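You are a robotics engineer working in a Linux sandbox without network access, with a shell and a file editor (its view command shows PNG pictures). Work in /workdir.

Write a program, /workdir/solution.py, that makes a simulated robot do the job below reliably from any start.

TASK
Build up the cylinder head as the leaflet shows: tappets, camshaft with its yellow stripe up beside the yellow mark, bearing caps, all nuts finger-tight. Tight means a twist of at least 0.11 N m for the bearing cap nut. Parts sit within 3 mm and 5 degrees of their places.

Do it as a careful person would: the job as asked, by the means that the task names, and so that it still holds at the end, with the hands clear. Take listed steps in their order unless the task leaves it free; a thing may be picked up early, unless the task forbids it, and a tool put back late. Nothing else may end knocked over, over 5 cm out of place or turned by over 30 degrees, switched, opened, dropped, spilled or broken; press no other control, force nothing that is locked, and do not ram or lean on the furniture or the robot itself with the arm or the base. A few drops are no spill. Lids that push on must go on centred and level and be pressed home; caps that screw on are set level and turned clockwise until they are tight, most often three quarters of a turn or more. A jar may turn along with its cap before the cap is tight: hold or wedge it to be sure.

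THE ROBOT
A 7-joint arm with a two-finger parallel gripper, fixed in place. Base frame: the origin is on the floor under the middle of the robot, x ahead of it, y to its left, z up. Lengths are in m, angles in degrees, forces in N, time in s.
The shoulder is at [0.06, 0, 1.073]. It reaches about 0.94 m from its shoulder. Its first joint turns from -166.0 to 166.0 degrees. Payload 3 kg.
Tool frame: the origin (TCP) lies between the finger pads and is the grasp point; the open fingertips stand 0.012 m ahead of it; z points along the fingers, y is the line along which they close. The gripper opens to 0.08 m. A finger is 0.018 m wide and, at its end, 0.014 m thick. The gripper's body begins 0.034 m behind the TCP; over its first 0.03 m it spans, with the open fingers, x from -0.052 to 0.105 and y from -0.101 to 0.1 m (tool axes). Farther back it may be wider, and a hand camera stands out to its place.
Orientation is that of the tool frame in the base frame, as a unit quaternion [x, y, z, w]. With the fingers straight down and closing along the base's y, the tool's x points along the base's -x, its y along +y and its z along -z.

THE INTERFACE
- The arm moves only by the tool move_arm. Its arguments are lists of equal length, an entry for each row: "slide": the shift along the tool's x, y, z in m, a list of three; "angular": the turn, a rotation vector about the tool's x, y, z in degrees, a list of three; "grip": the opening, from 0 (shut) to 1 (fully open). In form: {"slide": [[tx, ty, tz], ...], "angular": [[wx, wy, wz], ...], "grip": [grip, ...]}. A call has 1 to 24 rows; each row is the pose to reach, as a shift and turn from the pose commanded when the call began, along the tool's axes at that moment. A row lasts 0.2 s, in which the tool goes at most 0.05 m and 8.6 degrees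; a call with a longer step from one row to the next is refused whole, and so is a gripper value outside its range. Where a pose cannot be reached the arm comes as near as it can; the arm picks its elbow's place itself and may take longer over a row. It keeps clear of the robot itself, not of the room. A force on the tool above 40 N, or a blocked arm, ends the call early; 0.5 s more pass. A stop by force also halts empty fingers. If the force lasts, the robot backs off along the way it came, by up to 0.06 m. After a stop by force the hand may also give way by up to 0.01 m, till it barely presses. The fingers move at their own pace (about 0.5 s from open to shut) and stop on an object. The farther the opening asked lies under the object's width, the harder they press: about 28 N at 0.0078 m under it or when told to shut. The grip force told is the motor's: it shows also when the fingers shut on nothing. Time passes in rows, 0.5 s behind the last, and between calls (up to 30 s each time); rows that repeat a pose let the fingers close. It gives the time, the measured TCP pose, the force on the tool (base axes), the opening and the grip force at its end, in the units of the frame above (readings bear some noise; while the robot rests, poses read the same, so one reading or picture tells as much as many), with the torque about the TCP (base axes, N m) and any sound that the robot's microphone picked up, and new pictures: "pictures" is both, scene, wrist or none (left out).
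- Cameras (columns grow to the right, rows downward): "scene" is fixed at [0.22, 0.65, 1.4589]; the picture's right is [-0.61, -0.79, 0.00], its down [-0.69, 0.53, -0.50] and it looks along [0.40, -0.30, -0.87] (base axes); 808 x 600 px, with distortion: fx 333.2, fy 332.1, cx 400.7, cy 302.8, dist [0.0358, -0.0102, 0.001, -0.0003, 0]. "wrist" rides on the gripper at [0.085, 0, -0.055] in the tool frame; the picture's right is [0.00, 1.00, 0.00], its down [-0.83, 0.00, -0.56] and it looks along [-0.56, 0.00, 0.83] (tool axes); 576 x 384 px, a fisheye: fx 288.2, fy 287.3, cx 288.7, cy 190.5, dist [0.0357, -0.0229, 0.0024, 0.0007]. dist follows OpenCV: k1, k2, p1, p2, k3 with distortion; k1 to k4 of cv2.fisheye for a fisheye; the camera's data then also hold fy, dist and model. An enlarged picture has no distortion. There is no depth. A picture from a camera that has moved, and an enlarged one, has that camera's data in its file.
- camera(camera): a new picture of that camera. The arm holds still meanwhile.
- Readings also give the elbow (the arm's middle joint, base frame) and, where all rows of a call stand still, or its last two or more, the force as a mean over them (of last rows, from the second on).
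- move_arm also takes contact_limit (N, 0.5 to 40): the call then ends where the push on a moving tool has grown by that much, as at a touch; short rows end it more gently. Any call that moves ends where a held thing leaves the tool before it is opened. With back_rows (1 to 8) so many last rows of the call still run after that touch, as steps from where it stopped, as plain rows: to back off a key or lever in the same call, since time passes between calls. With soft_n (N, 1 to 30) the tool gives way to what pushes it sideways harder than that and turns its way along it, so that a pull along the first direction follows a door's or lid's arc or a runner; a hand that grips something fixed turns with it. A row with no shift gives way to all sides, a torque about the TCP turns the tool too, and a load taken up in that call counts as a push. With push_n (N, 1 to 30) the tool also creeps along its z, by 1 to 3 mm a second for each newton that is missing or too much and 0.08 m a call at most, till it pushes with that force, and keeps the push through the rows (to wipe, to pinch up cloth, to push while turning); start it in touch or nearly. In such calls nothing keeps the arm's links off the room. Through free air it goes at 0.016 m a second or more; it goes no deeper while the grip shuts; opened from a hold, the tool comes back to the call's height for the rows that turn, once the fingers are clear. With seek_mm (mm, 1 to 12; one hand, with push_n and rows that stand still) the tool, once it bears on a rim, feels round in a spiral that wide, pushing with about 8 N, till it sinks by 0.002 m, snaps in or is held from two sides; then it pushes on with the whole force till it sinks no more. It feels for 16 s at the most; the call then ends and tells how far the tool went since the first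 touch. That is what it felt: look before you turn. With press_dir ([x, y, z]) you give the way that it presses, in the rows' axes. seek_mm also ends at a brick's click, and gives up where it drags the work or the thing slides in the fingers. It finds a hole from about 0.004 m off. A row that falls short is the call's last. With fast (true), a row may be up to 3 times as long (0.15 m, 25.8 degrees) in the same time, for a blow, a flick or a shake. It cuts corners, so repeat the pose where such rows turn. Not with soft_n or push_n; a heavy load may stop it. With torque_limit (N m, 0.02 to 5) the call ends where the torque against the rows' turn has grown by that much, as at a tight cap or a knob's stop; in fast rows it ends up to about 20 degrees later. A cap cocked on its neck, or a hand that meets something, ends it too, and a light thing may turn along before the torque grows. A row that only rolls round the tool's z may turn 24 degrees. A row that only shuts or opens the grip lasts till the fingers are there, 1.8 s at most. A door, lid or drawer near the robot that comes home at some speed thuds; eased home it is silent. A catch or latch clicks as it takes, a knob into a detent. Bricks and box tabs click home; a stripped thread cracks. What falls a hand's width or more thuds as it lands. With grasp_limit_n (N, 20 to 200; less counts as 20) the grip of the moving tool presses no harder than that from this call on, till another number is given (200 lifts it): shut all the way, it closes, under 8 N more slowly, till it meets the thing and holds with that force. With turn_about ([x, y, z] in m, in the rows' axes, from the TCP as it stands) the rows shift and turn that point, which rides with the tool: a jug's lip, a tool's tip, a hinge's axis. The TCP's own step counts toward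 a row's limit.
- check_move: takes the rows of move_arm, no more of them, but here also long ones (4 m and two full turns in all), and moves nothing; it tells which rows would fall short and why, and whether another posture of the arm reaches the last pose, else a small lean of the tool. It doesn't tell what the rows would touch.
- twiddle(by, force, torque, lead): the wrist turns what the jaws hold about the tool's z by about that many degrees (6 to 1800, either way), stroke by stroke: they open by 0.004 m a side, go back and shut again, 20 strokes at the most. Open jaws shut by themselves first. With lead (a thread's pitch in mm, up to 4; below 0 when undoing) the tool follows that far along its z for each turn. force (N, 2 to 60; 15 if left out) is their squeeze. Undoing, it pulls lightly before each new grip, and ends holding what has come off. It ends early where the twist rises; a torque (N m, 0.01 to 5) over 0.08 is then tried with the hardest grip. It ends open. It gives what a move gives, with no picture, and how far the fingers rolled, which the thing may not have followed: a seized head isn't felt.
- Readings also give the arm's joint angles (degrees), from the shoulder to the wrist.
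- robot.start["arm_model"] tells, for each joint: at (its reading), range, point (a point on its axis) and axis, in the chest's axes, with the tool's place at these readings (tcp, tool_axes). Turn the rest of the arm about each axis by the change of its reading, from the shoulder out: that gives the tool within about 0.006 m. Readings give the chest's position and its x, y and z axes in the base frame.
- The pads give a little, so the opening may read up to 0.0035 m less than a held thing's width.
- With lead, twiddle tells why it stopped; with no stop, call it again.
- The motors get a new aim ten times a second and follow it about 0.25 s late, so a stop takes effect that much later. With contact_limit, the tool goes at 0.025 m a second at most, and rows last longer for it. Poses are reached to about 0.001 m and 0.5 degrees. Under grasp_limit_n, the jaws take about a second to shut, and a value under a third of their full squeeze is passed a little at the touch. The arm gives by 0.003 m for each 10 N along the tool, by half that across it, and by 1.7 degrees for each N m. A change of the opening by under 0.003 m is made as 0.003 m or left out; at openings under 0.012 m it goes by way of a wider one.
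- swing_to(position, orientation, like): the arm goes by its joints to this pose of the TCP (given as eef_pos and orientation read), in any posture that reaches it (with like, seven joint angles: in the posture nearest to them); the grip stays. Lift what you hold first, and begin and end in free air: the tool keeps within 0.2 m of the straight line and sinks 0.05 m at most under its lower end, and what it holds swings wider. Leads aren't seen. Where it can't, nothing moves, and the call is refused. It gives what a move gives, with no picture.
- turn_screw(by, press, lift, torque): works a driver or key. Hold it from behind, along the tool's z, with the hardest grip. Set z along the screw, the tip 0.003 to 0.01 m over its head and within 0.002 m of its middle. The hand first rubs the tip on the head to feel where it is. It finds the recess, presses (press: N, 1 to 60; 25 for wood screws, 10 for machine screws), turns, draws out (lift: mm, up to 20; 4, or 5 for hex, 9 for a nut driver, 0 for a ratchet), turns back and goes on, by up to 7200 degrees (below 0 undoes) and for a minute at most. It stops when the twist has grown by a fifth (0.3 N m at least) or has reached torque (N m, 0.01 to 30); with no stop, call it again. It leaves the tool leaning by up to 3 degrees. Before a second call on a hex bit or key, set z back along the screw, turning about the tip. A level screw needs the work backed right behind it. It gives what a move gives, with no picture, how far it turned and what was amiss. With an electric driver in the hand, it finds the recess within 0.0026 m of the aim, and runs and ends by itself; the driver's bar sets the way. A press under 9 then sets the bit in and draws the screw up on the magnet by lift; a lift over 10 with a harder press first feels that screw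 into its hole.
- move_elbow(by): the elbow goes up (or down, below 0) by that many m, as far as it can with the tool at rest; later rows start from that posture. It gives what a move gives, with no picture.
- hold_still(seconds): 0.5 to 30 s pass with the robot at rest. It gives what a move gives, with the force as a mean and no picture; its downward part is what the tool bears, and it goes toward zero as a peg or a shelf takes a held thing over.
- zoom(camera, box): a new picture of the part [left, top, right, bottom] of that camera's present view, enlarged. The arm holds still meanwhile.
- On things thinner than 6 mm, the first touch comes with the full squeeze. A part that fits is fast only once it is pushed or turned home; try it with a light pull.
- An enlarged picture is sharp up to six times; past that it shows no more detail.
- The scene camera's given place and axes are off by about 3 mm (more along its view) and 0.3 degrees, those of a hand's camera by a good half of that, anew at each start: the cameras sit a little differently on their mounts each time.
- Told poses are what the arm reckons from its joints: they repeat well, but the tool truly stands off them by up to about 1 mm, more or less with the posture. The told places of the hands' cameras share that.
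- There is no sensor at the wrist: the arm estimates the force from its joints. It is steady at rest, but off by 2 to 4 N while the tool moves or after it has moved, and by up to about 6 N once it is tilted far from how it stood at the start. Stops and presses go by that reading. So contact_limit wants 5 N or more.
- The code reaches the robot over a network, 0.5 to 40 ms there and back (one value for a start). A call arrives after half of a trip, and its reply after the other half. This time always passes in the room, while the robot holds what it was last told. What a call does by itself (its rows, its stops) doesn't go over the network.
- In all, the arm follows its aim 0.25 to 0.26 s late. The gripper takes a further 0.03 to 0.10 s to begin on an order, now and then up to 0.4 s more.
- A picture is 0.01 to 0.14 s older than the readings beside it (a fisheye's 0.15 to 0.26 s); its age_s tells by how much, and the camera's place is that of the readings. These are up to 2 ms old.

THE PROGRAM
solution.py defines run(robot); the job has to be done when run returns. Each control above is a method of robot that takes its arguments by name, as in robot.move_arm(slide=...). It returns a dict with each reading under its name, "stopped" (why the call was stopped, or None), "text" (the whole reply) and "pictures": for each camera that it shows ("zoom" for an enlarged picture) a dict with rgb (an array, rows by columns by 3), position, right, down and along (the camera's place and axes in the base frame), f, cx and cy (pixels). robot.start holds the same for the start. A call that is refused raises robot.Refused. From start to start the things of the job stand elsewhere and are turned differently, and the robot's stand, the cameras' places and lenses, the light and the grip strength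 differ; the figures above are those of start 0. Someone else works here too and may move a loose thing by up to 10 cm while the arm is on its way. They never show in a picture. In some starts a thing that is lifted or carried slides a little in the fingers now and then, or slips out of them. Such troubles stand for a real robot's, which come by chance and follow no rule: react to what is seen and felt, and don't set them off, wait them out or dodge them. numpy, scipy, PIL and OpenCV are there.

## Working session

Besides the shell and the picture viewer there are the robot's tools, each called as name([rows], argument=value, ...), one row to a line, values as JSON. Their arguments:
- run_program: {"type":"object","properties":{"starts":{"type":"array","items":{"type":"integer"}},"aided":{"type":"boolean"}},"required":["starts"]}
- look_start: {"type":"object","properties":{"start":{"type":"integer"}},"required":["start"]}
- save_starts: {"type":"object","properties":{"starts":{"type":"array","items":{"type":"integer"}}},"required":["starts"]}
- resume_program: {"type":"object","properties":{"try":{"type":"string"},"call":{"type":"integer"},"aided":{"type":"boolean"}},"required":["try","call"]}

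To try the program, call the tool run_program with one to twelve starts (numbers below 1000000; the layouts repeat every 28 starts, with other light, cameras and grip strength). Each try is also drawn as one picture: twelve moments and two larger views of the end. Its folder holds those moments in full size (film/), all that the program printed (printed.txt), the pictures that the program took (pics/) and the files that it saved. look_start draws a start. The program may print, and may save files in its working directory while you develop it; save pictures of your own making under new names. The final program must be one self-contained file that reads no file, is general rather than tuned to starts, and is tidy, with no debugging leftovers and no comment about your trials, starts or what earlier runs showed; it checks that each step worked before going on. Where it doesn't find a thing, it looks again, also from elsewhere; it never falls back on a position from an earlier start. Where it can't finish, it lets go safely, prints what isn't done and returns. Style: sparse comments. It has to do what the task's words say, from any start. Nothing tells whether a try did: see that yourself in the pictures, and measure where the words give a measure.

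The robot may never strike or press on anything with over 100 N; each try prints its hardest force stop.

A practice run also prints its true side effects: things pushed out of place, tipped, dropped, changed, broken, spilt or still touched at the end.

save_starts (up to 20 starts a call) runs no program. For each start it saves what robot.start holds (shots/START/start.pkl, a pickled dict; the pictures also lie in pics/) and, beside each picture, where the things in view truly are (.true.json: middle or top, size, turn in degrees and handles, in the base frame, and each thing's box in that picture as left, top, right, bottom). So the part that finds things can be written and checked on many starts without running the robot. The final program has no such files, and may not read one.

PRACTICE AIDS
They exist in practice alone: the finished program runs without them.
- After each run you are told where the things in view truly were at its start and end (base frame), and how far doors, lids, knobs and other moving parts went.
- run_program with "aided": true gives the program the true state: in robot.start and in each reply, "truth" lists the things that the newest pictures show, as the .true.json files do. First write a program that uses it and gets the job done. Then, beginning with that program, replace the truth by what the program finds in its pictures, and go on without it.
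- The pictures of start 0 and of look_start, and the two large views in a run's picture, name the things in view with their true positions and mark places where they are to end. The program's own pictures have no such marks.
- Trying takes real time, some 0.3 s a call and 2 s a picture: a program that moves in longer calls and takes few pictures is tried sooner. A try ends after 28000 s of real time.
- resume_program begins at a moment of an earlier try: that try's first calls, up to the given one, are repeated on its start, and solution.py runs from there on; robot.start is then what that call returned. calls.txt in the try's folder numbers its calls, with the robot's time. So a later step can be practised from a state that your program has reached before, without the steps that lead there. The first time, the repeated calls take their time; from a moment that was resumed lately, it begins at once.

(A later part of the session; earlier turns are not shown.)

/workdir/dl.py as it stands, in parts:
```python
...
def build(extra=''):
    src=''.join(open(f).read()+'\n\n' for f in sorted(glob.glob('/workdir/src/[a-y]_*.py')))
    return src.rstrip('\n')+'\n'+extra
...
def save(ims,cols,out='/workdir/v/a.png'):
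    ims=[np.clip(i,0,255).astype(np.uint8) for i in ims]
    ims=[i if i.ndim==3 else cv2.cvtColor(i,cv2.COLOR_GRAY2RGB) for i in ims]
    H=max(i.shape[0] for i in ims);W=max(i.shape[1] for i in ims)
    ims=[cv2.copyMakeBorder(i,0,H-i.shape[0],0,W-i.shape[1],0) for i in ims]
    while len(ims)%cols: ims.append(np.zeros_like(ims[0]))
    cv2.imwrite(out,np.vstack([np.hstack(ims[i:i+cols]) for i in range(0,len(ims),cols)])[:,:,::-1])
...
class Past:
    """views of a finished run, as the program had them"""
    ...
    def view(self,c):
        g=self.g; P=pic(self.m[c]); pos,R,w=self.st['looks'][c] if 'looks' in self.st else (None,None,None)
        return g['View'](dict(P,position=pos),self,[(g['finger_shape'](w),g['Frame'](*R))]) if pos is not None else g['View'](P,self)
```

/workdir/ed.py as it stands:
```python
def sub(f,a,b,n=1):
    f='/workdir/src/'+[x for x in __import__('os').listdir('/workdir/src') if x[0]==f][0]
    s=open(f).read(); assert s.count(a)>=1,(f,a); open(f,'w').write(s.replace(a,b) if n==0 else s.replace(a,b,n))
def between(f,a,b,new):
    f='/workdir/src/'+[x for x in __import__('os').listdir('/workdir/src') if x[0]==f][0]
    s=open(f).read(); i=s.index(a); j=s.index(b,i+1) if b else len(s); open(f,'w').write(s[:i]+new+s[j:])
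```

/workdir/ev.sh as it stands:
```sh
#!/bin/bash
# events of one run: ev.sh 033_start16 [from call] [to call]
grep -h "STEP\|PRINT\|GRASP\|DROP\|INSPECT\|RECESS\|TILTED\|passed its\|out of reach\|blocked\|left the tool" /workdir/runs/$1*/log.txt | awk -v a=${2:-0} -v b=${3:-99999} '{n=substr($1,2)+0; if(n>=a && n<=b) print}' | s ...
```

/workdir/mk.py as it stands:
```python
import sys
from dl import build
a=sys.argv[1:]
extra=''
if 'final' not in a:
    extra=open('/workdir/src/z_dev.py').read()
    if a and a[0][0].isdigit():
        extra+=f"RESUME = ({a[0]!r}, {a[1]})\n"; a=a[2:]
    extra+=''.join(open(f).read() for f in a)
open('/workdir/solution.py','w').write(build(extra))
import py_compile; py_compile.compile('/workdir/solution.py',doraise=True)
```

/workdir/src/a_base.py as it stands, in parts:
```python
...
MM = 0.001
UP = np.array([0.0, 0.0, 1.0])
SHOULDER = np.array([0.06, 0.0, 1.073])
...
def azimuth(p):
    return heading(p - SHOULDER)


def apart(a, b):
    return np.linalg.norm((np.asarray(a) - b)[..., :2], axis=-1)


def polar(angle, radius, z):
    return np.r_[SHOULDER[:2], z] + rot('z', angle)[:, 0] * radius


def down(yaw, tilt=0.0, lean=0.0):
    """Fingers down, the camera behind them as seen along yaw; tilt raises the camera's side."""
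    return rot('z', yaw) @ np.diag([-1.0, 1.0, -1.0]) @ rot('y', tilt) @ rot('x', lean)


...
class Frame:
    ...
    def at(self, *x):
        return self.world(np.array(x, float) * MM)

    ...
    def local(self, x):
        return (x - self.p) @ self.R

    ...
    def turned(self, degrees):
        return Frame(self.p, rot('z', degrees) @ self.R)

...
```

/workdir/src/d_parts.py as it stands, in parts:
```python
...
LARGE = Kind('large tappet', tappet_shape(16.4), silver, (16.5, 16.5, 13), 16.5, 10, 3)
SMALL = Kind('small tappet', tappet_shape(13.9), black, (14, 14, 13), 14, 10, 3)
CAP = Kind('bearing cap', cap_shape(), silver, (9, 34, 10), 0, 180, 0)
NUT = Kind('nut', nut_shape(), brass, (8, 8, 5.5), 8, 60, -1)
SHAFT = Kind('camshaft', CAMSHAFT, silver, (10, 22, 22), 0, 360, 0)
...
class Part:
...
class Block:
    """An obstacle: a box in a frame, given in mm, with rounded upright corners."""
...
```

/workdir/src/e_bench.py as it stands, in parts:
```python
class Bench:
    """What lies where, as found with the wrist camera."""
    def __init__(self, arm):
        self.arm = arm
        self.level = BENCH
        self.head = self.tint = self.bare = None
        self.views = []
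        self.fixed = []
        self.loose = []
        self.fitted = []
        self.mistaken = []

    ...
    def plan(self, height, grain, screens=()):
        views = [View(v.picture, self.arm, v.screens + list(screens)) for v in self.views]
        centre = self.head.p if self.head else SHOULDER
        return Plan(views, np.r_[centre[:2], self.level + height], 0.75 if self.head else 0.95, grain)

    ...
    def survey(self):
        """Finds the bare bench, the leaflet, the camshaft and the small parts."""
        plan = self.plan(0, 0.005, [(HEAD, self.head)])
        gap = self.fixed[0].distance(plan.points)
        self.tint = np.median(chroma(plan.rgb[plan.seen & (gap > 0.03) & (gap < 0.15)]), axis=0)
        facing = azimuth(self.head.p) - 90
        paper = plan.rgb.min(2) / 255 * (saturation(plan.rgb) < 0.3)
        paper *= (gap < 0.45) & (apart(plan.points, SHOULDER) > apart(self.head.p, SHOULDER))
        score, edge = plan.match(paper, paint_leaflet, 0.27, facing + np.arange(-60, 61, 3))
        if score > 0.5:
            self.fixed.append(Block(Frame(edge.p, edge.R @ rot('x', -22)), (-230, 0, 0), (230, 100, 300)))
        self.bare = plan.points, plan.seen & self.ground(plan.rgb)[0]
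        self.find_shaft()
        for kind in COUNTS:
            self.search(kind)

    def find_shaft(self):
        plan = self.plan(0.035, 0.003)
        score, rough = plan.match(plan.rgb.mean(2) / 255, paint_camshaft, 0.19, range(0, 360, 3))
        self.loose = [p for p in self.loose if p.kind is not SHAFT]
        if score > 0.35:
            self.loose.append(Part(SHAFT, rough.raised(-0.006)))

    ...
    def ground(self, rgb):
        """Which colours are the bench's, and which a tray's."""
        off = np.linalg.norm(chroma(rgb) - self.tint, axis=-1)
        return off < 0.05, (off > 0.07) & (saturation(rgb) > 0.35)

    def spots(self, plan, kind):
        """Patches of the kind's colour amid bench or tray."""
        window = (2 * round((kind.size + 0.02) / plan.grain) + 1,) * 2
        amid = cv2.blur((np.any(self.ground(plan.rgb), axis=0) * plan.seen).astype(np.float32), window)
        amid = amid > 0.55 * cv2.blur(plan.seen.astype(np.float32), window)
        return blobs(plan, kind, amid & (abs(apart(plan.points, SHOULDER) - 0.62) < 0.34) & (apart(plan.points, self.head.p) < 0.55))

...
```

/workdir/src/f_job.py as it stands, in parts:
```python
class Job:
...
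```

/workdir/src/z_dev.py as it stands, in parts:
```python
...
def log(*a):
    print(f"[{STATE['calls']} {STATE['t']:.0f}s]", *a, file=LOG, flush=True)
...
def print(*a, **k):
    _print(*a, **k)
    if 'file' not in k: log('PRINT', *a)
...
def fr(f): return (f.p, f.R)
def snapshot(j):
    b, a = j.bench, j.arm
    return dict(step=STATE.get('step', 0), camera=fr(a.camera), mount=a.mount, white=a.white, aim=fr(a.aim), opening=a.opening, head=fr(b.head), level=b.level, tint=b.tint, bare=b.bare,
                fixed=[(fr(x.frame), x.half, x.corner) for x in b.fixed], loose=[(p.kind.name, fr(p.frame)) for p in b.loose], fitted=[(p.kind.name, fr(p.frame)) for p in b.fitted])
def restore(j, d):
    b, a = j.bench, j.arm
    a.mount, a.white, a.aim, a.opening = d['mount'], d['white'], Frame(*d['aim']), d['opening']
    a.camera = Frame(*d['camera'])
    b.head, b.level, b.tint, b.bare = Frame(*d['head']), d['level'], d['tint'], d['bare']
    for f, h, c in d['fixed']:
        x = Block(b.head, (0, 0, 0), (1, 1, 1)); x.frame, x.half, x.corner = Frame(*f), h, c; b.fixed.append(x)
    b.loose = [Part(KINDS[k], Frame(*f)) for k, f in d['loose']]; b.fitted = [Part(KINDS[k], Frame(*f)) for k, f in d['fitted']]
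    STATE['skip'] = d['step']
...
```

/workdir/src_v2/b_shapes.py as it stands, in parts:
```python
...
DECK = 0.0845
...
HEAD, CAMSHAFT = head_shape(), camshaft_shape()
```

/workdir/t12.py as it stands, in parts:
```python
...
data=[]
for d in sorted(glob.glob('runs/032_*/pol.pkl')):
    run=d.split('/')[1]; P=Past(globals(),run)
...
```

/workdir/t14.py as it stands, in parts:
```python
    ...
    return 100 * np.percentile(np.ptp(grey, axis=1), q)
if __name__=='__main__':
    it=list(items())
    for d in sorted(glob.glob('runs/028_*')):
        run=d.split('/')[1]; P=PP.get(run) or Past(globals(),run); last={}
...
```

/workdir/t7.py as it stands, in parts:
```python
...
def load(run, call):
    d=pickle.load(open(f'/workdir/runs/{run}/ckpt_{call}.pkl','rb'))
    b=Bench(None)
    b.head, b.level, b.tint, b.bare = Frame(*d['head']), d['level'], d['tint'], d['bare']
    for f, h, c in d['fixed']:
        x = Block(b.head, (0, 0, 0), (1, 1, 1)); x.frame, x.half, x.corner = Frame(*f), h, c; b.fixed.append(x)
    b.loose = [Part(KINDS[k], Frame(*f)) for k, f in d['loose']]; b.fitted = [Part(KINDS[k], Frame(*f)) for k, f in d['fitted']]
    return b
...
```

View /workdir/v/a.png

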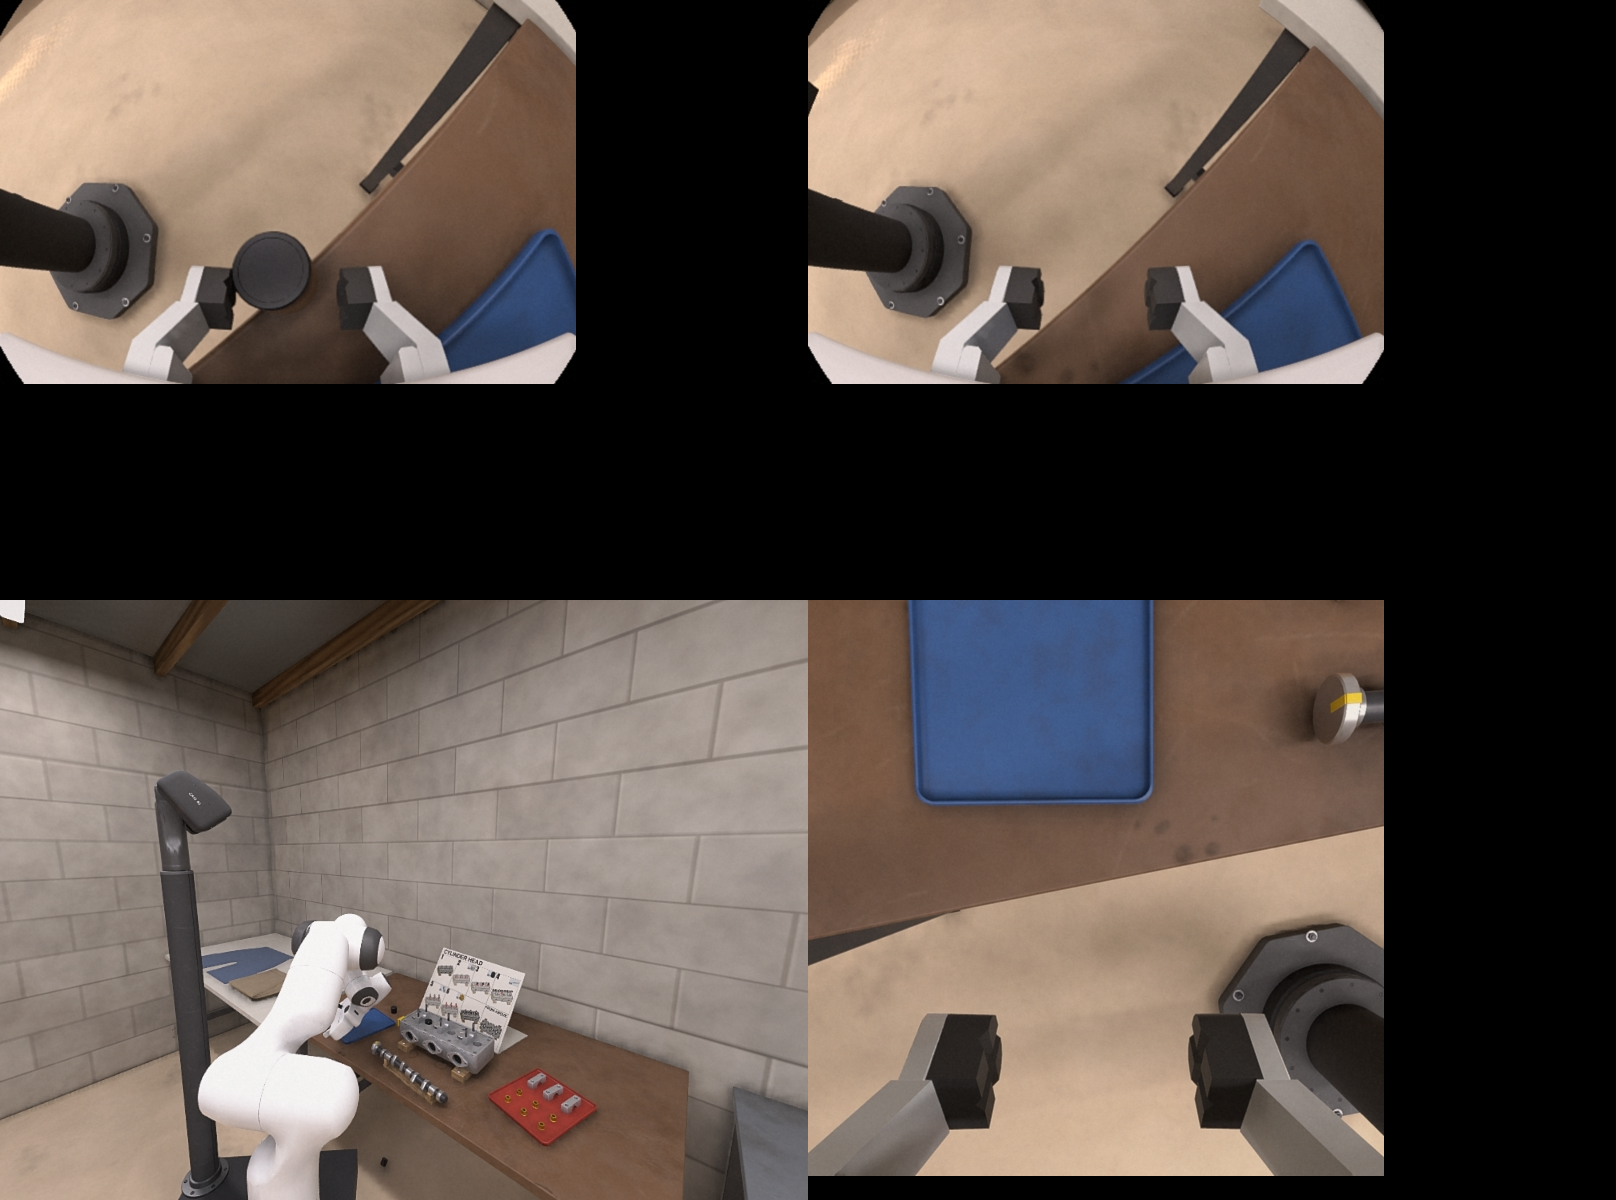

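```bash
cd /workdir && cat > t15.py <<'E'
from dl import *; import pickle
exec(build())
def bench_of(run):
    P=Past(globals(),run); b=Bench(P); b.head=P.head; b.level=b.head.p[2]-DECK
    cs=[c for c in sorted(P.st['looks']) if c<25 and 'wrist' in P.m.get(c,'')]
    b.views=[P.view(c) for c in cs]
    ck=sorted(glob.glob(f'runs/{run}/ckpt_*.pkl'),key=lambda f:int(f.split('_')[-1][:-4]))
    b.parts=[Frame(*f) for k,f in pickle.load(open(ck[0],'rb'))['loose']] if ck else []
    b.fixed=[Block(b.head, (-166, -70, -90), (166, 70, 0))]
    return b
RUNS=[d.split('/')[1] for d in sorted(glob.glob('runs/028_*')+glob.glob('runs/032_*'))]
def aligned(b,plan,im):
    n=im.shape[0]; M=cv2.getRotationMatrix2D((n/2-.5,n/2-.5),b.head.yaw,1)
    return cv2.warpAffine(im,M,(n,n))[::-1][70:250]
if __name__=='__main__':
    ims=[]
    for run in RUNS:
        b=bench_of(run); plan=b.plan(0,0.005,[(HEAD,b.head)])
        im=np.ascontiguousarray(aligned(b,plan,plan.rgb)); cv2.putText(im,run[-2:],(2,12),0,0.45,(0,255,0),1); ims.append(cv2.resize(im,None,fx=1.3,fy=1.3))
    save(ims,4)
E
python3 t15.py
```

```text
(no output)
```

View /workdir/v/a.png

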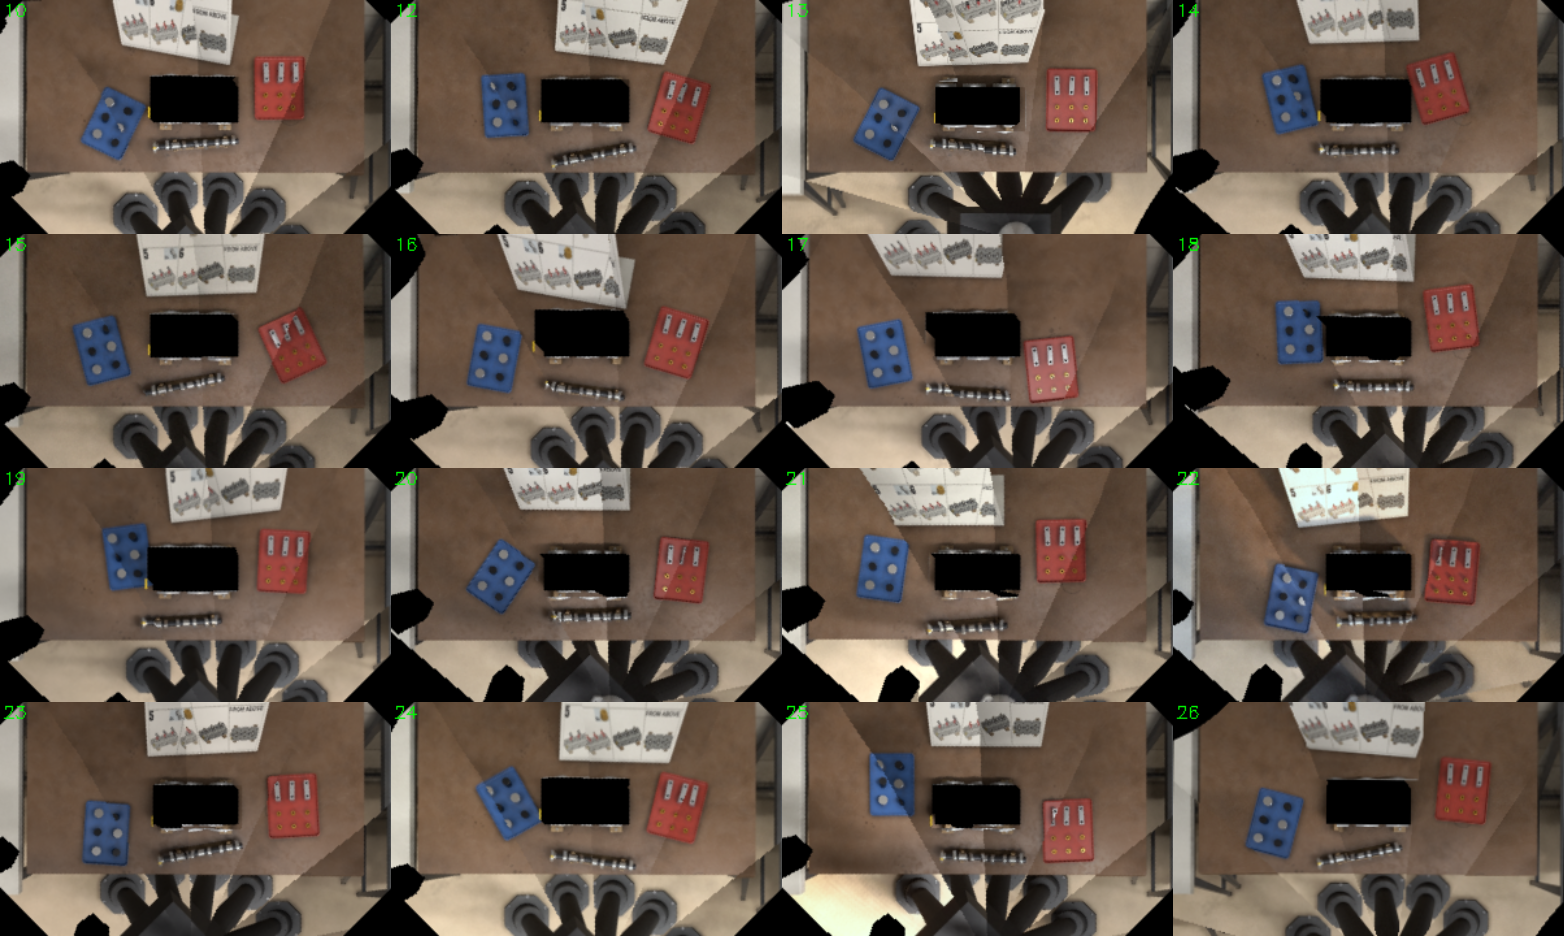

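```bash
cd /workdir && python3 - <<'E'
from ed import *
sub('e',"        self.bare = plan.points, plan.seen & self.ground(plan.rgb)[0]\n","        self.front = self.find_front(plan)\n        self.bare = plan.points, plan.seen & self.ground(plan.rgb)[0] & self.within(plan.points)\n")
sub('e','''    def find_shaft(self):''','''    def find_front(self, plan):
        """The bench's front edge, the longest straight step between head and robot; its y points off the bench."""
        head = self.head if self.head.local(SHOULDER)[1] > 0 else self.head.turned(180)
        x, y = np.moveaxis(head.local(plan.points)[..., :2], -1, 0)
        slope = np.gradient(cv2.GaussianBlur(np.log(plan.rgb.mean(2) + 10), (0, 0), 1))
        step = abs(slope[1] * head.R[0, 1] + slope[0] * head.R[1, 1]) * plan.seen
        edge = max(np.arange(0.12, 0.5, 0.005), key=lambda d: np.median(step[(abs(y - d) < 0.004) & (abs(x) < 0.5)]))
        return Frame(head.at(0, edge / MM, 0), head.R)

    def within(self, points):
        return (self.front.local(points)[..., 1] < 0) & (apart(points, self.head.p) < 0.6)

    def find_shaft(self):''')
sub('e',"& (apart(plan.points, self.head.p) < 0.55))","& self.within(plan.points))")
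sub('e',"self.head = self.tint = self.bare = None","self.head = self.tint = self.front = self.bare = None")
sub('z',"tint=b.tint, bare=b.bare,","tint=b.tint, bare=b.bare, front=fr(b.front),")
sub('z',"    for f, h, c in d['fixed']:\n","    b.front = Frame(*d['front']) if 'front' in d else Frame(b.head.at(0, -265, 0), b.head.turned(180).R)\n    b.bare = b.bare[0], b.bare[1] & b.within(b.bare[0])\n    for f, h, c in d['fixed']:\n")
E
cat > t16.py <<'E'
from t15 import *
for run in RUNS:
    b=bench_of(run); plan=b.plan(0,0.005,[(HEAD,b.head)]); print(run[-2:],b.head.local(b.find_front(plan).p).round(3)[1],end='; ')
E
python3 t16.py; cat > stop.py <<'E'

Job.fit_cap = lambda self, x: 1 / 0
E
python3 mk.py 033_start22 146 stop.py
```

```text
10 -0.26; 12 -0.26; 13 -0.26; 14 -0.26; 15 -0.26; 16 -0.26; 17 -0.26; 18 -0.26; 19 -0.26; 20 -0.26; 21 -0.26; 22 -0.26; 23 -0.26; 24 -0.26; 25 -0.26; 26 -0.26; 
```

resume_program(try="033_start22", call=146, aided=true)

```text
start 22: the program ran to its end; ended at 322 s after 38 calls; force stops 0; side effects: none; picture: runs/035_start22/film.png
truly, at the start (base frame, m): large silver tappet middle [0.088, 0.507, 0.757], turned -57.0 degrees; small black tappet middle [0.128, 0.447, 0.757], turned -57.0 degrees; large silver tappet middle [0.185, 0.485, 0.757], turned -57.0 degrees; small black tappet middle [0.145, 0.545, 0.757], turned -57.0 degrees; large silver tappet middle [0.202, 0.582, 0.757], turned -57.0 degrees; small black tappet middle [0.241, 0.522, 0.757], turned -57.0 degrees; camshaft middle [0.352, 0.232, 0.769], turned -43.0 degrees; bearing cap middle [0.682, 0.225, 0.754], turned -48.0 degrees; bearing cap middle [0.717, 0.183, 0.754], turned -53.0 degrees; bearing cap middle [0.751,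 0.142, 0.754], turned -49.0 degrees; bearing cap nut middle [0.621, 0.173, 0.749], turned -50.0 degrees; bearing cap nut middle [0.583, 0.141, 0.749], turned -41.0 degrees; bearing cap nut middle [0.656, 0.132, 0.749], turned -33.0 degrees; bearing cap nut middle [0.617, 0.1, 0.749], turned -24.0 degrees; bearing cap nut middle [0.69, 0.091, 0.749], turned -16.0 degrees; bearing cap nut middle [0.652, 0.059, 0.749], turned -7.0 degrees
truly, at the end (base frame, m): small black tappet middle [0.397, 0.426, 0.82], turned -91.0 degrees; small black tappet middle [0.538, 0.285, 0.82], turned -177.0 degrees; large silver tappet middle [0.426, 0.397, 0.82], turned -93.0 degrees; small black tappet middle [0.468, 0.356, 0.82], turned 75.0 degrees; camshaft middle [0.436, 0.387, 0.848], turned -45.0 degrees; bearing cap middle [0.682, 0.225, 0.754], turned -48.0 degrees; bearing cap middle [0.717, 0.183, 0.754], turned -53.0 degrees; bearing cap middle [0.751, 0.142, 0.754], turned -49.0 degrees; bearing cap nut middle [0.621, 0.173, 0.749], turned -50.0 degrees; bearing cap nut middle [0.583, 0.141, 0.749], turned -41.0 degrees; bearing cap nut middle [0.656, 0.132, 0.749], turned -33.0 degrees; bearing cap nut middle [0.617, 0.1, 0.749], turned -24.0 degrees; bearing cap nut middle [0.69, 0.091, 0.749], turned -16.0 degrees; bearing cap nut middle [0.652, 0.059, 0.749], turned -7.0 degrees; cylinder head leaflet middle [0.602, 0.629, 0.873], turned -39.0 degrees
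camshaft: the arm was stopped on its way
camshaft: the arm was stopped on its way
camshaft: the arm was stopped on its way
camshaft: the arm was stopped on its way
camshaft: the arm was stopped on its way
camshaft: the arm was stopped on its way
Stopped: camshaft failed repeatedly. Not done: camshaft, bearing cap 1, bearing cap 2, bearing cap 3, nut 1, nut 2, nut 3, nut 4, nut 5, nut 6.
real 26 cpu 2 loose 10 fitted 6
```

```bash
cd /workdir && grep " mv" runs/035*/log.txt | head -20 | sed 's/F \[.*w 0/w 0/' | cut -c1-150; ./ev.sh 033_start17 | grep -v TILTED | tail -42
```

```text
[148 276s]   mv 17  [0.3759, 0.2562, 0.9776] w 0.0398 0.1 j [37, 2, 3, 128, -3, 82, -4] elb 1.38  
[150 278s]   mv 6  [0.2774, 0.3489, 0.8967] w 0.0398 0.0 j [45, 11, 11, 131, 4, 70, 9] elb 1.37  
[152 284s]   mv 19  [0.341, 0.2417, 0.8181] w 0.0428 0.0 j [132, -31, -112, 157, -97, 22, -27] elb 1.33  
[154 286s]   mv 3  [0.3401, 0.2415, 0.7995] w 0.0428 0.1 j [136, -36, -116, 155, -103, 24, -24] elb 1.31  
[155 288s]   mv 8 {'contact_limit': 6.0} [0.3395, 0.2419, 0.7739] w 0.0428 0.1 j [140, -41, -122, 153, -110, 27, -20] elb 1.28  
[156 289s]   mv 3  [0.3395, 0.2419, 0.7739] w 0.0297 36.2 j [140, -41, -122, 153, -110, 27, -20] elb 1.28  
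[157 290s]   mv 5  [0.3398, 0.2419, 0.8043] w 0.0297 35.8 j [135, -35, -115, 156, -102, 23, -25] elb 1.31  
[158 294s]   mv 12  [0.4228, 0.3976, 0.8972] w 0.0297 35.9 j [157, -30, -113, 135, -58, 30, -47] elb 1.33  
[160 295s]   mv 3  [0.4239, 0.3965, 0.8709] w 0.0297 36.1 j [159, -36, -116, 133, -68, 32, -41] elb 1.31  
[161 296s]   mv 3  [0.4242, 0.3964, 0.869] w 0.0297 36.0 j [158, -38, -114, 133, -70, 34, -40] elb 1.3  
[162 298s]   mv 11 {'contact_limit': 8} [0.4245, 0.3968, 0.8534] w 0.0297 36.2 j [157, -45, -113, 132, -78, 38, -36] elb 1.27 STOP stopped in row 11: 
[163 300s]   mv 3  [0.4245, 0.3968, 0.8534] w 0.0418 0.1 j [157, -45, -113, 132, -78, 38, -36] elb 1.27  
[164 301s]   mv 5  [0.4242, 0.3969, 0.898] w 0.0418 0.1 j [151, -42, -105, 133, -71, 41, -41] elb 1.29  
[165 304s]   mv 17  [0.4436, 0.4032, 1.0027] w 0.0418 0.0 j [164, -54, -92, 107, -60, 97, 3] elb 1.26  ['out of reach, approached as far as the arm ca
[166 305s]   mv 2  [0.4436, 0.4031, 1.0478] w 0.0418 0.0 j [163, -51, -89, 104, -57, 100, 1] elb 1.27  
[167 306s]   mv 10  [0.4441, 0.4032, 1.0461] w 0.0798 0.0 j [164, -48, -91, 103, -55, 99, 0] elb 1.28  ['out of reach, approached as far as the arm ca
[168 307s]   mv 10  [0.4455, 0.4033, 1.0472] w 0.0798 0.0 j [164, -46, -93, 103, -53, 98, 0] elb 1.29  ['out of reach, approached as far as the arm ca
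[169 308s]   mv 2  [0.4452, 0.4029, 1.092] w 0.0798 0.0 j [164, -44, -90, 99, -51, 102, -2] elb 1.3  
[170 309s]   mv 9  [0.4447, 0.403, 1.0907] w 0.0798 0.1 j [164, -44, -90, 99, -50, 102, -2] elb 1.3  ['out of reach, approached as far as the arm can:
[171 310s]   mv 9  [0.4461, 0.4019, 1.0909] w 0.0798 0.0 j [164, -44, -90, 99, -50, 102, -2] elb 1.3  ['out of reach, approached as far as the arm can
[305] GRASP cap [572.0, 297.0, 754.0] lies 0 final True tilt 0 askew 0 shift 0.0 w 68.0 room 12.3 err [-0.4, 0.2, 0.0] yaw -0.5 tt 0
[316] STEP 8 cap 2 [-100] call 316
[331] INSPECT [0.336, 0.706] ['cap'] missing [0, 0, 2, 4]
[333] INSPECT [0.086, 0.299] ['cap'] missing [0, 0, 2, 4]
[335] INSPECT [0.48, 0.621] ['cap'] missing [0, 0, 0, 4]
[350] INSPECT [0.336, 0.706] ['cap'] missing [0, 0, 2, 4]
[352] INSPECT [0.086, 0.325] ['cap'] missing [0, 0, 1, 4]
[354] INSPECT [0.486, 0.617] ['cap'] missing [0, 0, 0, 4]
[359] INSPECT [0.172, 0.383] ['cap'] missing [0, 0, 0, 4]
[364] INSPECT [0.335, 0.244] ['cap'] missing [0, 0, 0, 2]
[366] GRASP cap [521.0, 346.0, 754.0] lies 0 final True tilt 0 askew 0 shift 0.0 w 68.0 room 2.7 err [0.0, 0.5, 0.0] yaw 0.0 tt 0
[377] STEP 9 cap 3 [100] call 377
[392] INSPECT [0.335, 0.707] ['cap'] missing [0, 0, 1, 2]
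[394] INSPECT [0.086, 0.325] ['cap'] missing [0, 0, 0, 2]
[398] INSPECT [0.172, 0.384] ['cap'] missing [0, 0, 1, 2]
[413] INSPECT [0.336, 0.706] ['cap'] missing [0, 0, 1, 2]
[415] INSPECT [0.086, 0.325] ['cap'] missing [0, 0, 0, 2]
[419] INSPECT [0.171, 0.385] ['cap'] missing [0, 0, 1, 2]
[434] INSPECT [0.335, 0.706] ['cap'] missing [0, 0, 1, 2]
[436] INSPECT [0.086, 0.323] ['cap'] missing [0, 0, 1, 2]
[438] INSPECT [0.482, 0.619] ['cap'] missing [0, 0, 0, 2]
[453] INSPECT [0.336, 0.705] ['cap'] missing [0, 0, 1, 2]
[455] INSPECT [0.086, 0.299] ['cap'] missing [0, 0, 1, 2]
[457] INSPECT [0.514, 0.585] ['cap'] missing [0, 0, 0, 2]
[471] INSPECT [0.336, 0.706] ['cap'] missing [0, 0, 1, 2]
[473] INSPECT [0.086, 0.299] ['cap'] missing [0, 0, 1, 2]
[475] INSPECT [0.486, 0.617] ['cap'] missing [0, 0, 0, 2]
[490] INSPECT [0.336, 0.706] ['cap'] missing [0, 0, 1, 2]
[492] INSPECT [0.086, 0.301] ['cap'] missing [0, 0, 1, 2]
[494] INSPECT [0.514, 0.586] ['cap'] missing [0, 0, 0, 2]
[508] INSPECT [0.336, 0.705] ['cap'] missing [0, 0, 1, 2]
[510] INSPECT [0.086, 0.299] ['cap'] missing [0, 0, 1, 2]
[512] INSPECT [0.514, 0.586] ['cap'] missing [0, 0, 0, 2]
[526] INSPECT [0.336, 0.705] ['cap'] missing [0, 0, 1, 2]
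[528] INSPECT [0.141, 0.396] ['cap'] missing [0, 0, 1, 2]
[530] INSPECT [0.482, 0.619] ['cap'] missing [0, 0, 0, 2]
[545] INSPECT [0.338, 0.705] ['cap'] missing [0, 0, 1, 2]
[547] INSPECT [0.486, 0.617] ['cap'] missing [0, 0, 0, 2]
[562] INSPECT [0.335, 0.706] ['cap'] missing [0, 0, 1, 2]
[564] INSPECT [0.14, 0.396] ['cap'] missing [0, 0, 1, 2]
[566] INSPECT [0.513, 0.586] ['cap'] missing [0, 0, 0, 2]
[566] PRINT Stopped: no cap could be taken. Not done: cap 3, nut 1, nut 2, nut 3, nut 4, nut 5, nut 6.
```

```bash
cd /workdir && cat > x1.py <<'E'
def run(robot):
    def pr(n, r): print(n, r['time_s'], r['eef_pos'], [round(x) for x in r['joint angles']], r['elbow'][2], r['stopped'], r['text'][-150:].replace('\n', ' ') if n[0] != 'm' else '')
    r = robot.start; pr('m0', r)
    r = robot.move_elbow(by=0.3); pr('elbow', r)
    R = Rotation.from_quat(r['orientation']).as_matrix(); up = UP @ R
    r = robot.move_arm(slide=[(up*0.04*i).tolist() for i in range(1, 8)], angular=[[0,0,0]]*7, grip=[0.5]*7); pr('mv up', r)
    r = robot.move_elbow(by=0.3); pr('elbow', r)
    az = azimuth(np.array(r['eef_pos']))
    r = robot.swing_to(position=polar(az, 0.45, 1.1).tolist(), orientation=Rotation.from_matrix(down(az + 90)).as_quat().tolist(), like=[az, -20, 0, 130, 0, 70, -80]); pr('swing', r)
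E
python3 mk.py x1.py
```

```text
(no output)
```

resume_program(try="033_start22", call=151)

```text
start 22: the program ran to its end; ended at 293 s after 4 calls; force stops 0; side effects: none; picture: runs/036_start22/film.png
truly, at the start (base frame, m): large silver tappet middle [0.088, 0.507, 0.757], turned -57.0 degrees; small black tappet middle [0.128, 0.447, 0.757], turned -57.0 degrees; large silver tappet middle [0.185, 0.485, 0.757], turned -57.0 degrees; small black tappet middle [0.145, 0.545, 0.757], turned -57.0 degrees; large silver tappet middle [0.202, 0.582, 0.757], turned -57.0 degrees; small black tappet middle [0.241, 0.522, 0.757], turned -57.0 degrees; camshaft middle [0.352, 0.232, 0.769], turned -43.0 degrees; bearing cap middle [0.682, 0.225, 0.754], turned -48.0 degrees; bearing cap middle [0.717, 0.183, 0.754], turned -53.0 degrees; bearing cap middle [0.751, 0.142, 0.754], turned -49.0 degrees; bearing cap nut middle [0.621, 0.173, 0.749], turned -50.0 degrees; bearing cap nut middle [0.583, 0.141, 0.749], turned -41.0 degrees; bearing cap nut middle [0.656, 0.132, 0.749], turned -33.0 degrees; bearing cap nut middle [0.617, 0.1, 0.749], turned -24.0 degrees; bearing cap nut middle [0.69, 0.091, 0.749], turned -16.0 degrees; bearing cap nut middle [0.652, 0.059, 0.749], turned -7.0 degrees
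truly, at the end (base frame, m): large silver tappet middle [0.356, 0.468, 0.82], turned -102.0 degrees; small black tappet middle [0.397, 0.426, 0.82], turned -91.0 degrees; large silver tappet middle [0.497, 0.326, 0.82], turned -130.0 degrees; small black tappet middle [0.538, 0.285, 0.82], turned -177.0 degrees; large silver tappet middle [0.426, 0.397, 0.82], turned -93.0 degrees; small black tappet middle [0.468, 0.356, 0.82], turned 75.0 degrees; camshaft middle [0.352, 0.232, 0.769], turned -43.0 degrees; bearing cap middle [0.682, 0.225, 0.754], turned -48.0 degrees; bearing cap middle [0.717, 0.183, 0.754], turned -53.0 degrees; bearing cap middle [0.751, 0.142, 0.754], turned -49.0 degrees; bearing cap nut middle [0.621, 0.173, 0.749], turned -50.0 degrees; bearing cap nut middle [0.583, 0.141, 0.749], turned -41.0 degrees; bearing cap nut middle [0.656, 0.132, 0.749], turned -33.0 degrees; bearing cap nut middle [0.617, 0.1, 0.749], turned -24.0 degrees; bearing cap nut middle [0.69, 0.091, 0.749], turned -16.0 degrees; bearing cap nut middle [0.652, 0.059, 0.749], turned -7.0 degrees
m0 284.5 [0.3408, 0.2425, 0.8189] [128, -38, -108, 157, -97, 29, -31] 1.3061 None 
elbow 286.0 [0.341, 0.2422, 0.8188] [160, -15, -137, 157, -85, 4, -31] 1.3631 None ed as far as the arm can: row 1 chest position: [0.0002, -0.0002, 1.073] chest axes: [[1.0, 0.0, -0.0002], [0.0, 1.0, 0.0003], [0.0002, -0.0003, 1.0]]
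mv up 289.3 [0.3404, 0.243, 1.0981] [88, -55, -42, 153, -40, 64, -65] 1.306 None 
elbow 290.8 [0.3398, 0.2428, 1.098] [55, -42, -14, 156, -10, 53, -88] 1.3608 None of reach, approached as far as the arm can: row 1 chest position: [0.0, 0.0001, 1.073] chest axes: [[1.0, 0.0, 0.0], [0.0, 1.0, 0.0], [0.0, 0.0, 1.0]]
swing 293.0 [0.3992, 0.2945, 1.1005] [46, -18, -5, 134, -2, 65, -89] 1.399 None  elbow: [0.0498, -0.0201, 1.399] chest position: [0.0001, 0.0002, 1.073] chest axes: [[1.0, 0.0, -0.0001], [0.0, 1.0, -0.0001], [0.0001, 0.0001, 1.0]]
```

```bash
cd /workdir && ./ev.sh 033_start17 255 320| grep -v TILTED;  sed -n '/^\[305 .*GRASP/q;/^\[29[5-9] /p;/^\[30[0-4] /p' runs/033_start17/log.txt | grep fit | cut -c1-200 | head -20; ./ev.sh 033_start24 330 | grep -v "TILTED" | head -40
```

```text
[258] GRASP small [713.0, 334.0, 753.0] lies 0 final True tilt 0 askew 0 shift 0.0 w 28.0 room 50.0 err [-0.3, -0.7, 0.0] yaw -3.0 tt 0
[263] RECESS small 2.9 err [0.7, -0.9, 1.2] yaw -2.0 tt 0
[270] STEP 6 camshaft () call 270
[291] STEP 7 cap 1 [0] call 291
[293] GRASP cap [563.0, 311.0, 754.0] lies 0 final True tilt 0 askew 0 shift 0.0 w 68.0 room 16.4 err [0.0, 0.4, 0.0] yaw 0.0 tt 0
[300] DROP cap 0.084
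[300] PRINT cap 1: a cap slipped out of the fingers
[303] INSPECT [0.564, 0.312] ['cap'] missing [0, 0, 0, 4]
[305] GRASP cap [572.0, 297.0, 754.0] lies 0 final True tilt 0 askew 0 shift 0.0 w 68.0 room 12.3 err [-0.4, 0.2, 0.0] yaw -0.5 tt 0
[316] STEP 8 cap 2 [-100] call 316
[303 554s] fit bearing cap [521.6, 345.7, 754.0] yaw 143.09 tilt 0.0 moved [0.0, -0.4, 0.0] [0.0, 0.0, 3.1] share 0.63 err [0.6, 0.7, 0.0] yaw 0.1 true tilt 0
[303 554s] fit bearing cap [606.1, 277.5, 754.0] yaw 142.01 tilt 0.0 moved [0.5, 0.4, 0.0] [0.0, 0.0, 2.0] share 0.67 err [1.1, 0.5, 0.0] yaw 0.0 true tilt 0
[303 554s] fit bearing cap [572.3, 297.2, 754.0] yaw 131.55 tilt 0.0 moved [1.2, 0.6, 0.0] [0.0, 0.0, 1.5] share 0.74 err [0.3, 0.2, 0.0] yaw -0.5 true tilt 0
[303 554s] fit bearing cap [432.4, 439.8, 750.0] yaw 28.30 tilt 0.0 moved [-0.7, -0.8, 0.0] [0.0, 0.0, -1.7] share 0.54 err [-88.6, 94.8, -4.0] yaw 65.3 true tilt 0
[303 554s] fit nut [471.6, 283.1, 749.5] yaw 50.90 tilt 0.0 moved [-0.0, 0.0, 0.0] [0.0, 0.0, 0.9] share 0.74 err [0.6, 0.1, 0.5] yaw -0.1 true tilt 0
[303 554s] fit nut [513.6, 249.1, 749.5] yaw 17.54 tilt 0.0 moved [0.5, 0.5, 0.0] [0.0, 0.0, -2.5] share 0.63 err [0.6, 0.1, 0.5] yaw 9.5 true tilt 0
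[331] GRASP nut [692.0, 228.0, 749.0] lies 0 final True tilt 0 askew 0 shift 0.0 w 13.0 room 27.9 err [-0.4, -0.1, 0.3] yaw 0.2 tt 0
[338] DROP nut 0.073
[338] PRINT nut 5: a nut slipped out of the fingers
[341] INSPECT [0.692, 0.228] ['nut'] missing [0, 0, 0, 0]
[343] GRASP nut [687.0, 275.0, 751.0] lies 99 final False tilt 20 askew 55 shift 0.0 w 16.0 room 11.6 err [0.8, 0.1, -0.9] yaw -22.3 tt 102
[355] GRASP nut [735.0, 254.0, 749.0] lies 0 final True tilt 0 askew 0 shift 0.0 w 13.0 room 50.0 err [-0.5, -0.5, 0.3] yaw -0.3 tt 0
[367] STEP 15 nut 6 [100, 24] call 367
[371] GRASP nut [583.0, 199.0, 745.0] lies 0 final True tilt 0 askew 0 shift 0.0 w 13.0 room 50.0 err [-0.5, -0.3, 0.3] yaw -0.2 tt 0
[378] DROP nut 0.051
[378] PRINT nut 6: a nut slipped out of the fingers
[381] INSPECT [0.582, 0.199] ['nut'] missing [0, 0, 0, 0]
[383] GRASP nut [581.0, 320.0, 748.0] lies 95 final False tilt 30 askew 75 shift 0.0 w 16.0 room 2.3 err [-0.6, 0.3, 0.3] yaw -20.8 tt 95
[395] GRASP nut [558.0, 226.0, 747.0] lies 99 final False tilt -20 askew 29 shift 0.0 w 16.0 room 25.1 err [0.4, -0.2, -0.9] yaw -8.0 tt 102
[410] GRASP nut [579.0, 213.0, 749.0] lies 93 final False tilt -20 askew 23 shift 0.0 w 16.0 room 43.5 err [1.6, -0.7, 0.8] yaw 29.8 tt 93
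[425] GRASP nut [561.0, 229.0, 748.0] lies 95 final False tilt -20 askew 25 shift 0.0 w 16.0 room 21.0 err [-1.2, 0.2, 0.3] yaw -19.9 tt 95
[440] INSPECT [0.563, 0.222] ['nut'] missing [0, 0, 0, 0]
[445] GRASP nut [584.0, 213.0, 748.0] lies 95 final False tilt -20 askew 25 shift 0.0 w 16.0 room 40.1 err [1.2, 0.1, 0.5] yaw -20.8 tt 95
[459] INSPECT [0.588, 0.212] ['nut'] missing [0, 0, 0, 0]
[461] GRASP nut [570.0, 216.0, 748.0] lies 94 final False tilt -20 askew 24 shift 0.0 w 16.0 room 33.3 err [-0.2, -0.0, -0.1] yaw -20.0 tt 95
[476] INSPECT [0.573, 0.217] ['nut'] missing [0, 0, 0, 0]
[476] PRINT Stopped: no nut could be taken. Not done: nut 6.
```

```bash
cd /workdir && cat > t7.py <<'E'
from dl import *; import pickle
exec(build())
KINDS = {k.name: k for k in (LARGE, SMALL, CAP, NUT, SHAFT)}
def load(run, call):
    d=pickle.load(open(f'/workdir/runs/{run}/ckpt_{call}.pkl','rb'))
    b=Bench(None)
    b.head, b.level, b.tint, b.bare = Frame(*d['head']), d['level'], d['tint'], d['bare']
    b.front = Frame(*d['front']) if 'front' in d else Frame(b.head.at(0, -260, 0), b.head.turned(180).R)
    for f, h, c in d['fixed']:
        x = Block(b.head, (0, 0, 0), (1, 1, 1)); x.frame, x.half, x.corner = Frame(*f), h, c; b.fixed.append(x)
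    b.loose = [Part(KINDS[k], Frame(*f)) for k, f in d['loose']]; b.fitted = [Part(KINDS[k], Frame(*f)) for k, f in d['fitted']]
    return b
def job(b):
    j=Job.__new__(Job); j.bench=b; j.missed=[]; j.dropped=set(); return j
E
cat > t17.py <<'E'
from t7 import *
for c in (291,316):
    b=load('033_start17',c); print([(p.kind.name,p.frame.p.round(3).tolist()) for p in b.loose])
P=Past(globals(),'033_start17')
b.arm=P; b.views=[P.view(c) for c in range(317,331) if c in P.m]
plan=b.plan(0.02,0.002,[(HEAD,b.head)]); im=plan.rgb.copy()
for i,s in enumerate(b.spots(plan,CAP)):
    u,v=((s-plan.points[0,0])[:2]/plan.grain).astype(int); cv2.putText(im,str(i),(u,v),0,0.5,(0,255,0),1)
save([im,P.view(303).rgb],2)
E
python3 t17.py
```

```text
[('bearing cap', [0.468, 0.626, 0.75]), ('bearing cap', [0.538, 0.555, 0.75]), ('nut', [0.482, 0.21, 0.75]), ('bearing cap', [0.564, 0.311, 0.754]), ('nut', [0.514, 0.249, 0.75]), ('nut', [0.44, 0.244, 0.75]), ('nut', [0.556, 0.215, 0.75]), ('nut', [0.524, 0.176, 0.75]), ('nut', [0.472, 0.283, 0.75])]
[('bearing cap', [0.468, 0.626, 0.75]), ('bearing cap', [0.538, 0.555, 0.75]), ('nut', [0.472, 0.283, 0.75]), ('nut', [0.514, 0.249, 0.75])]
```

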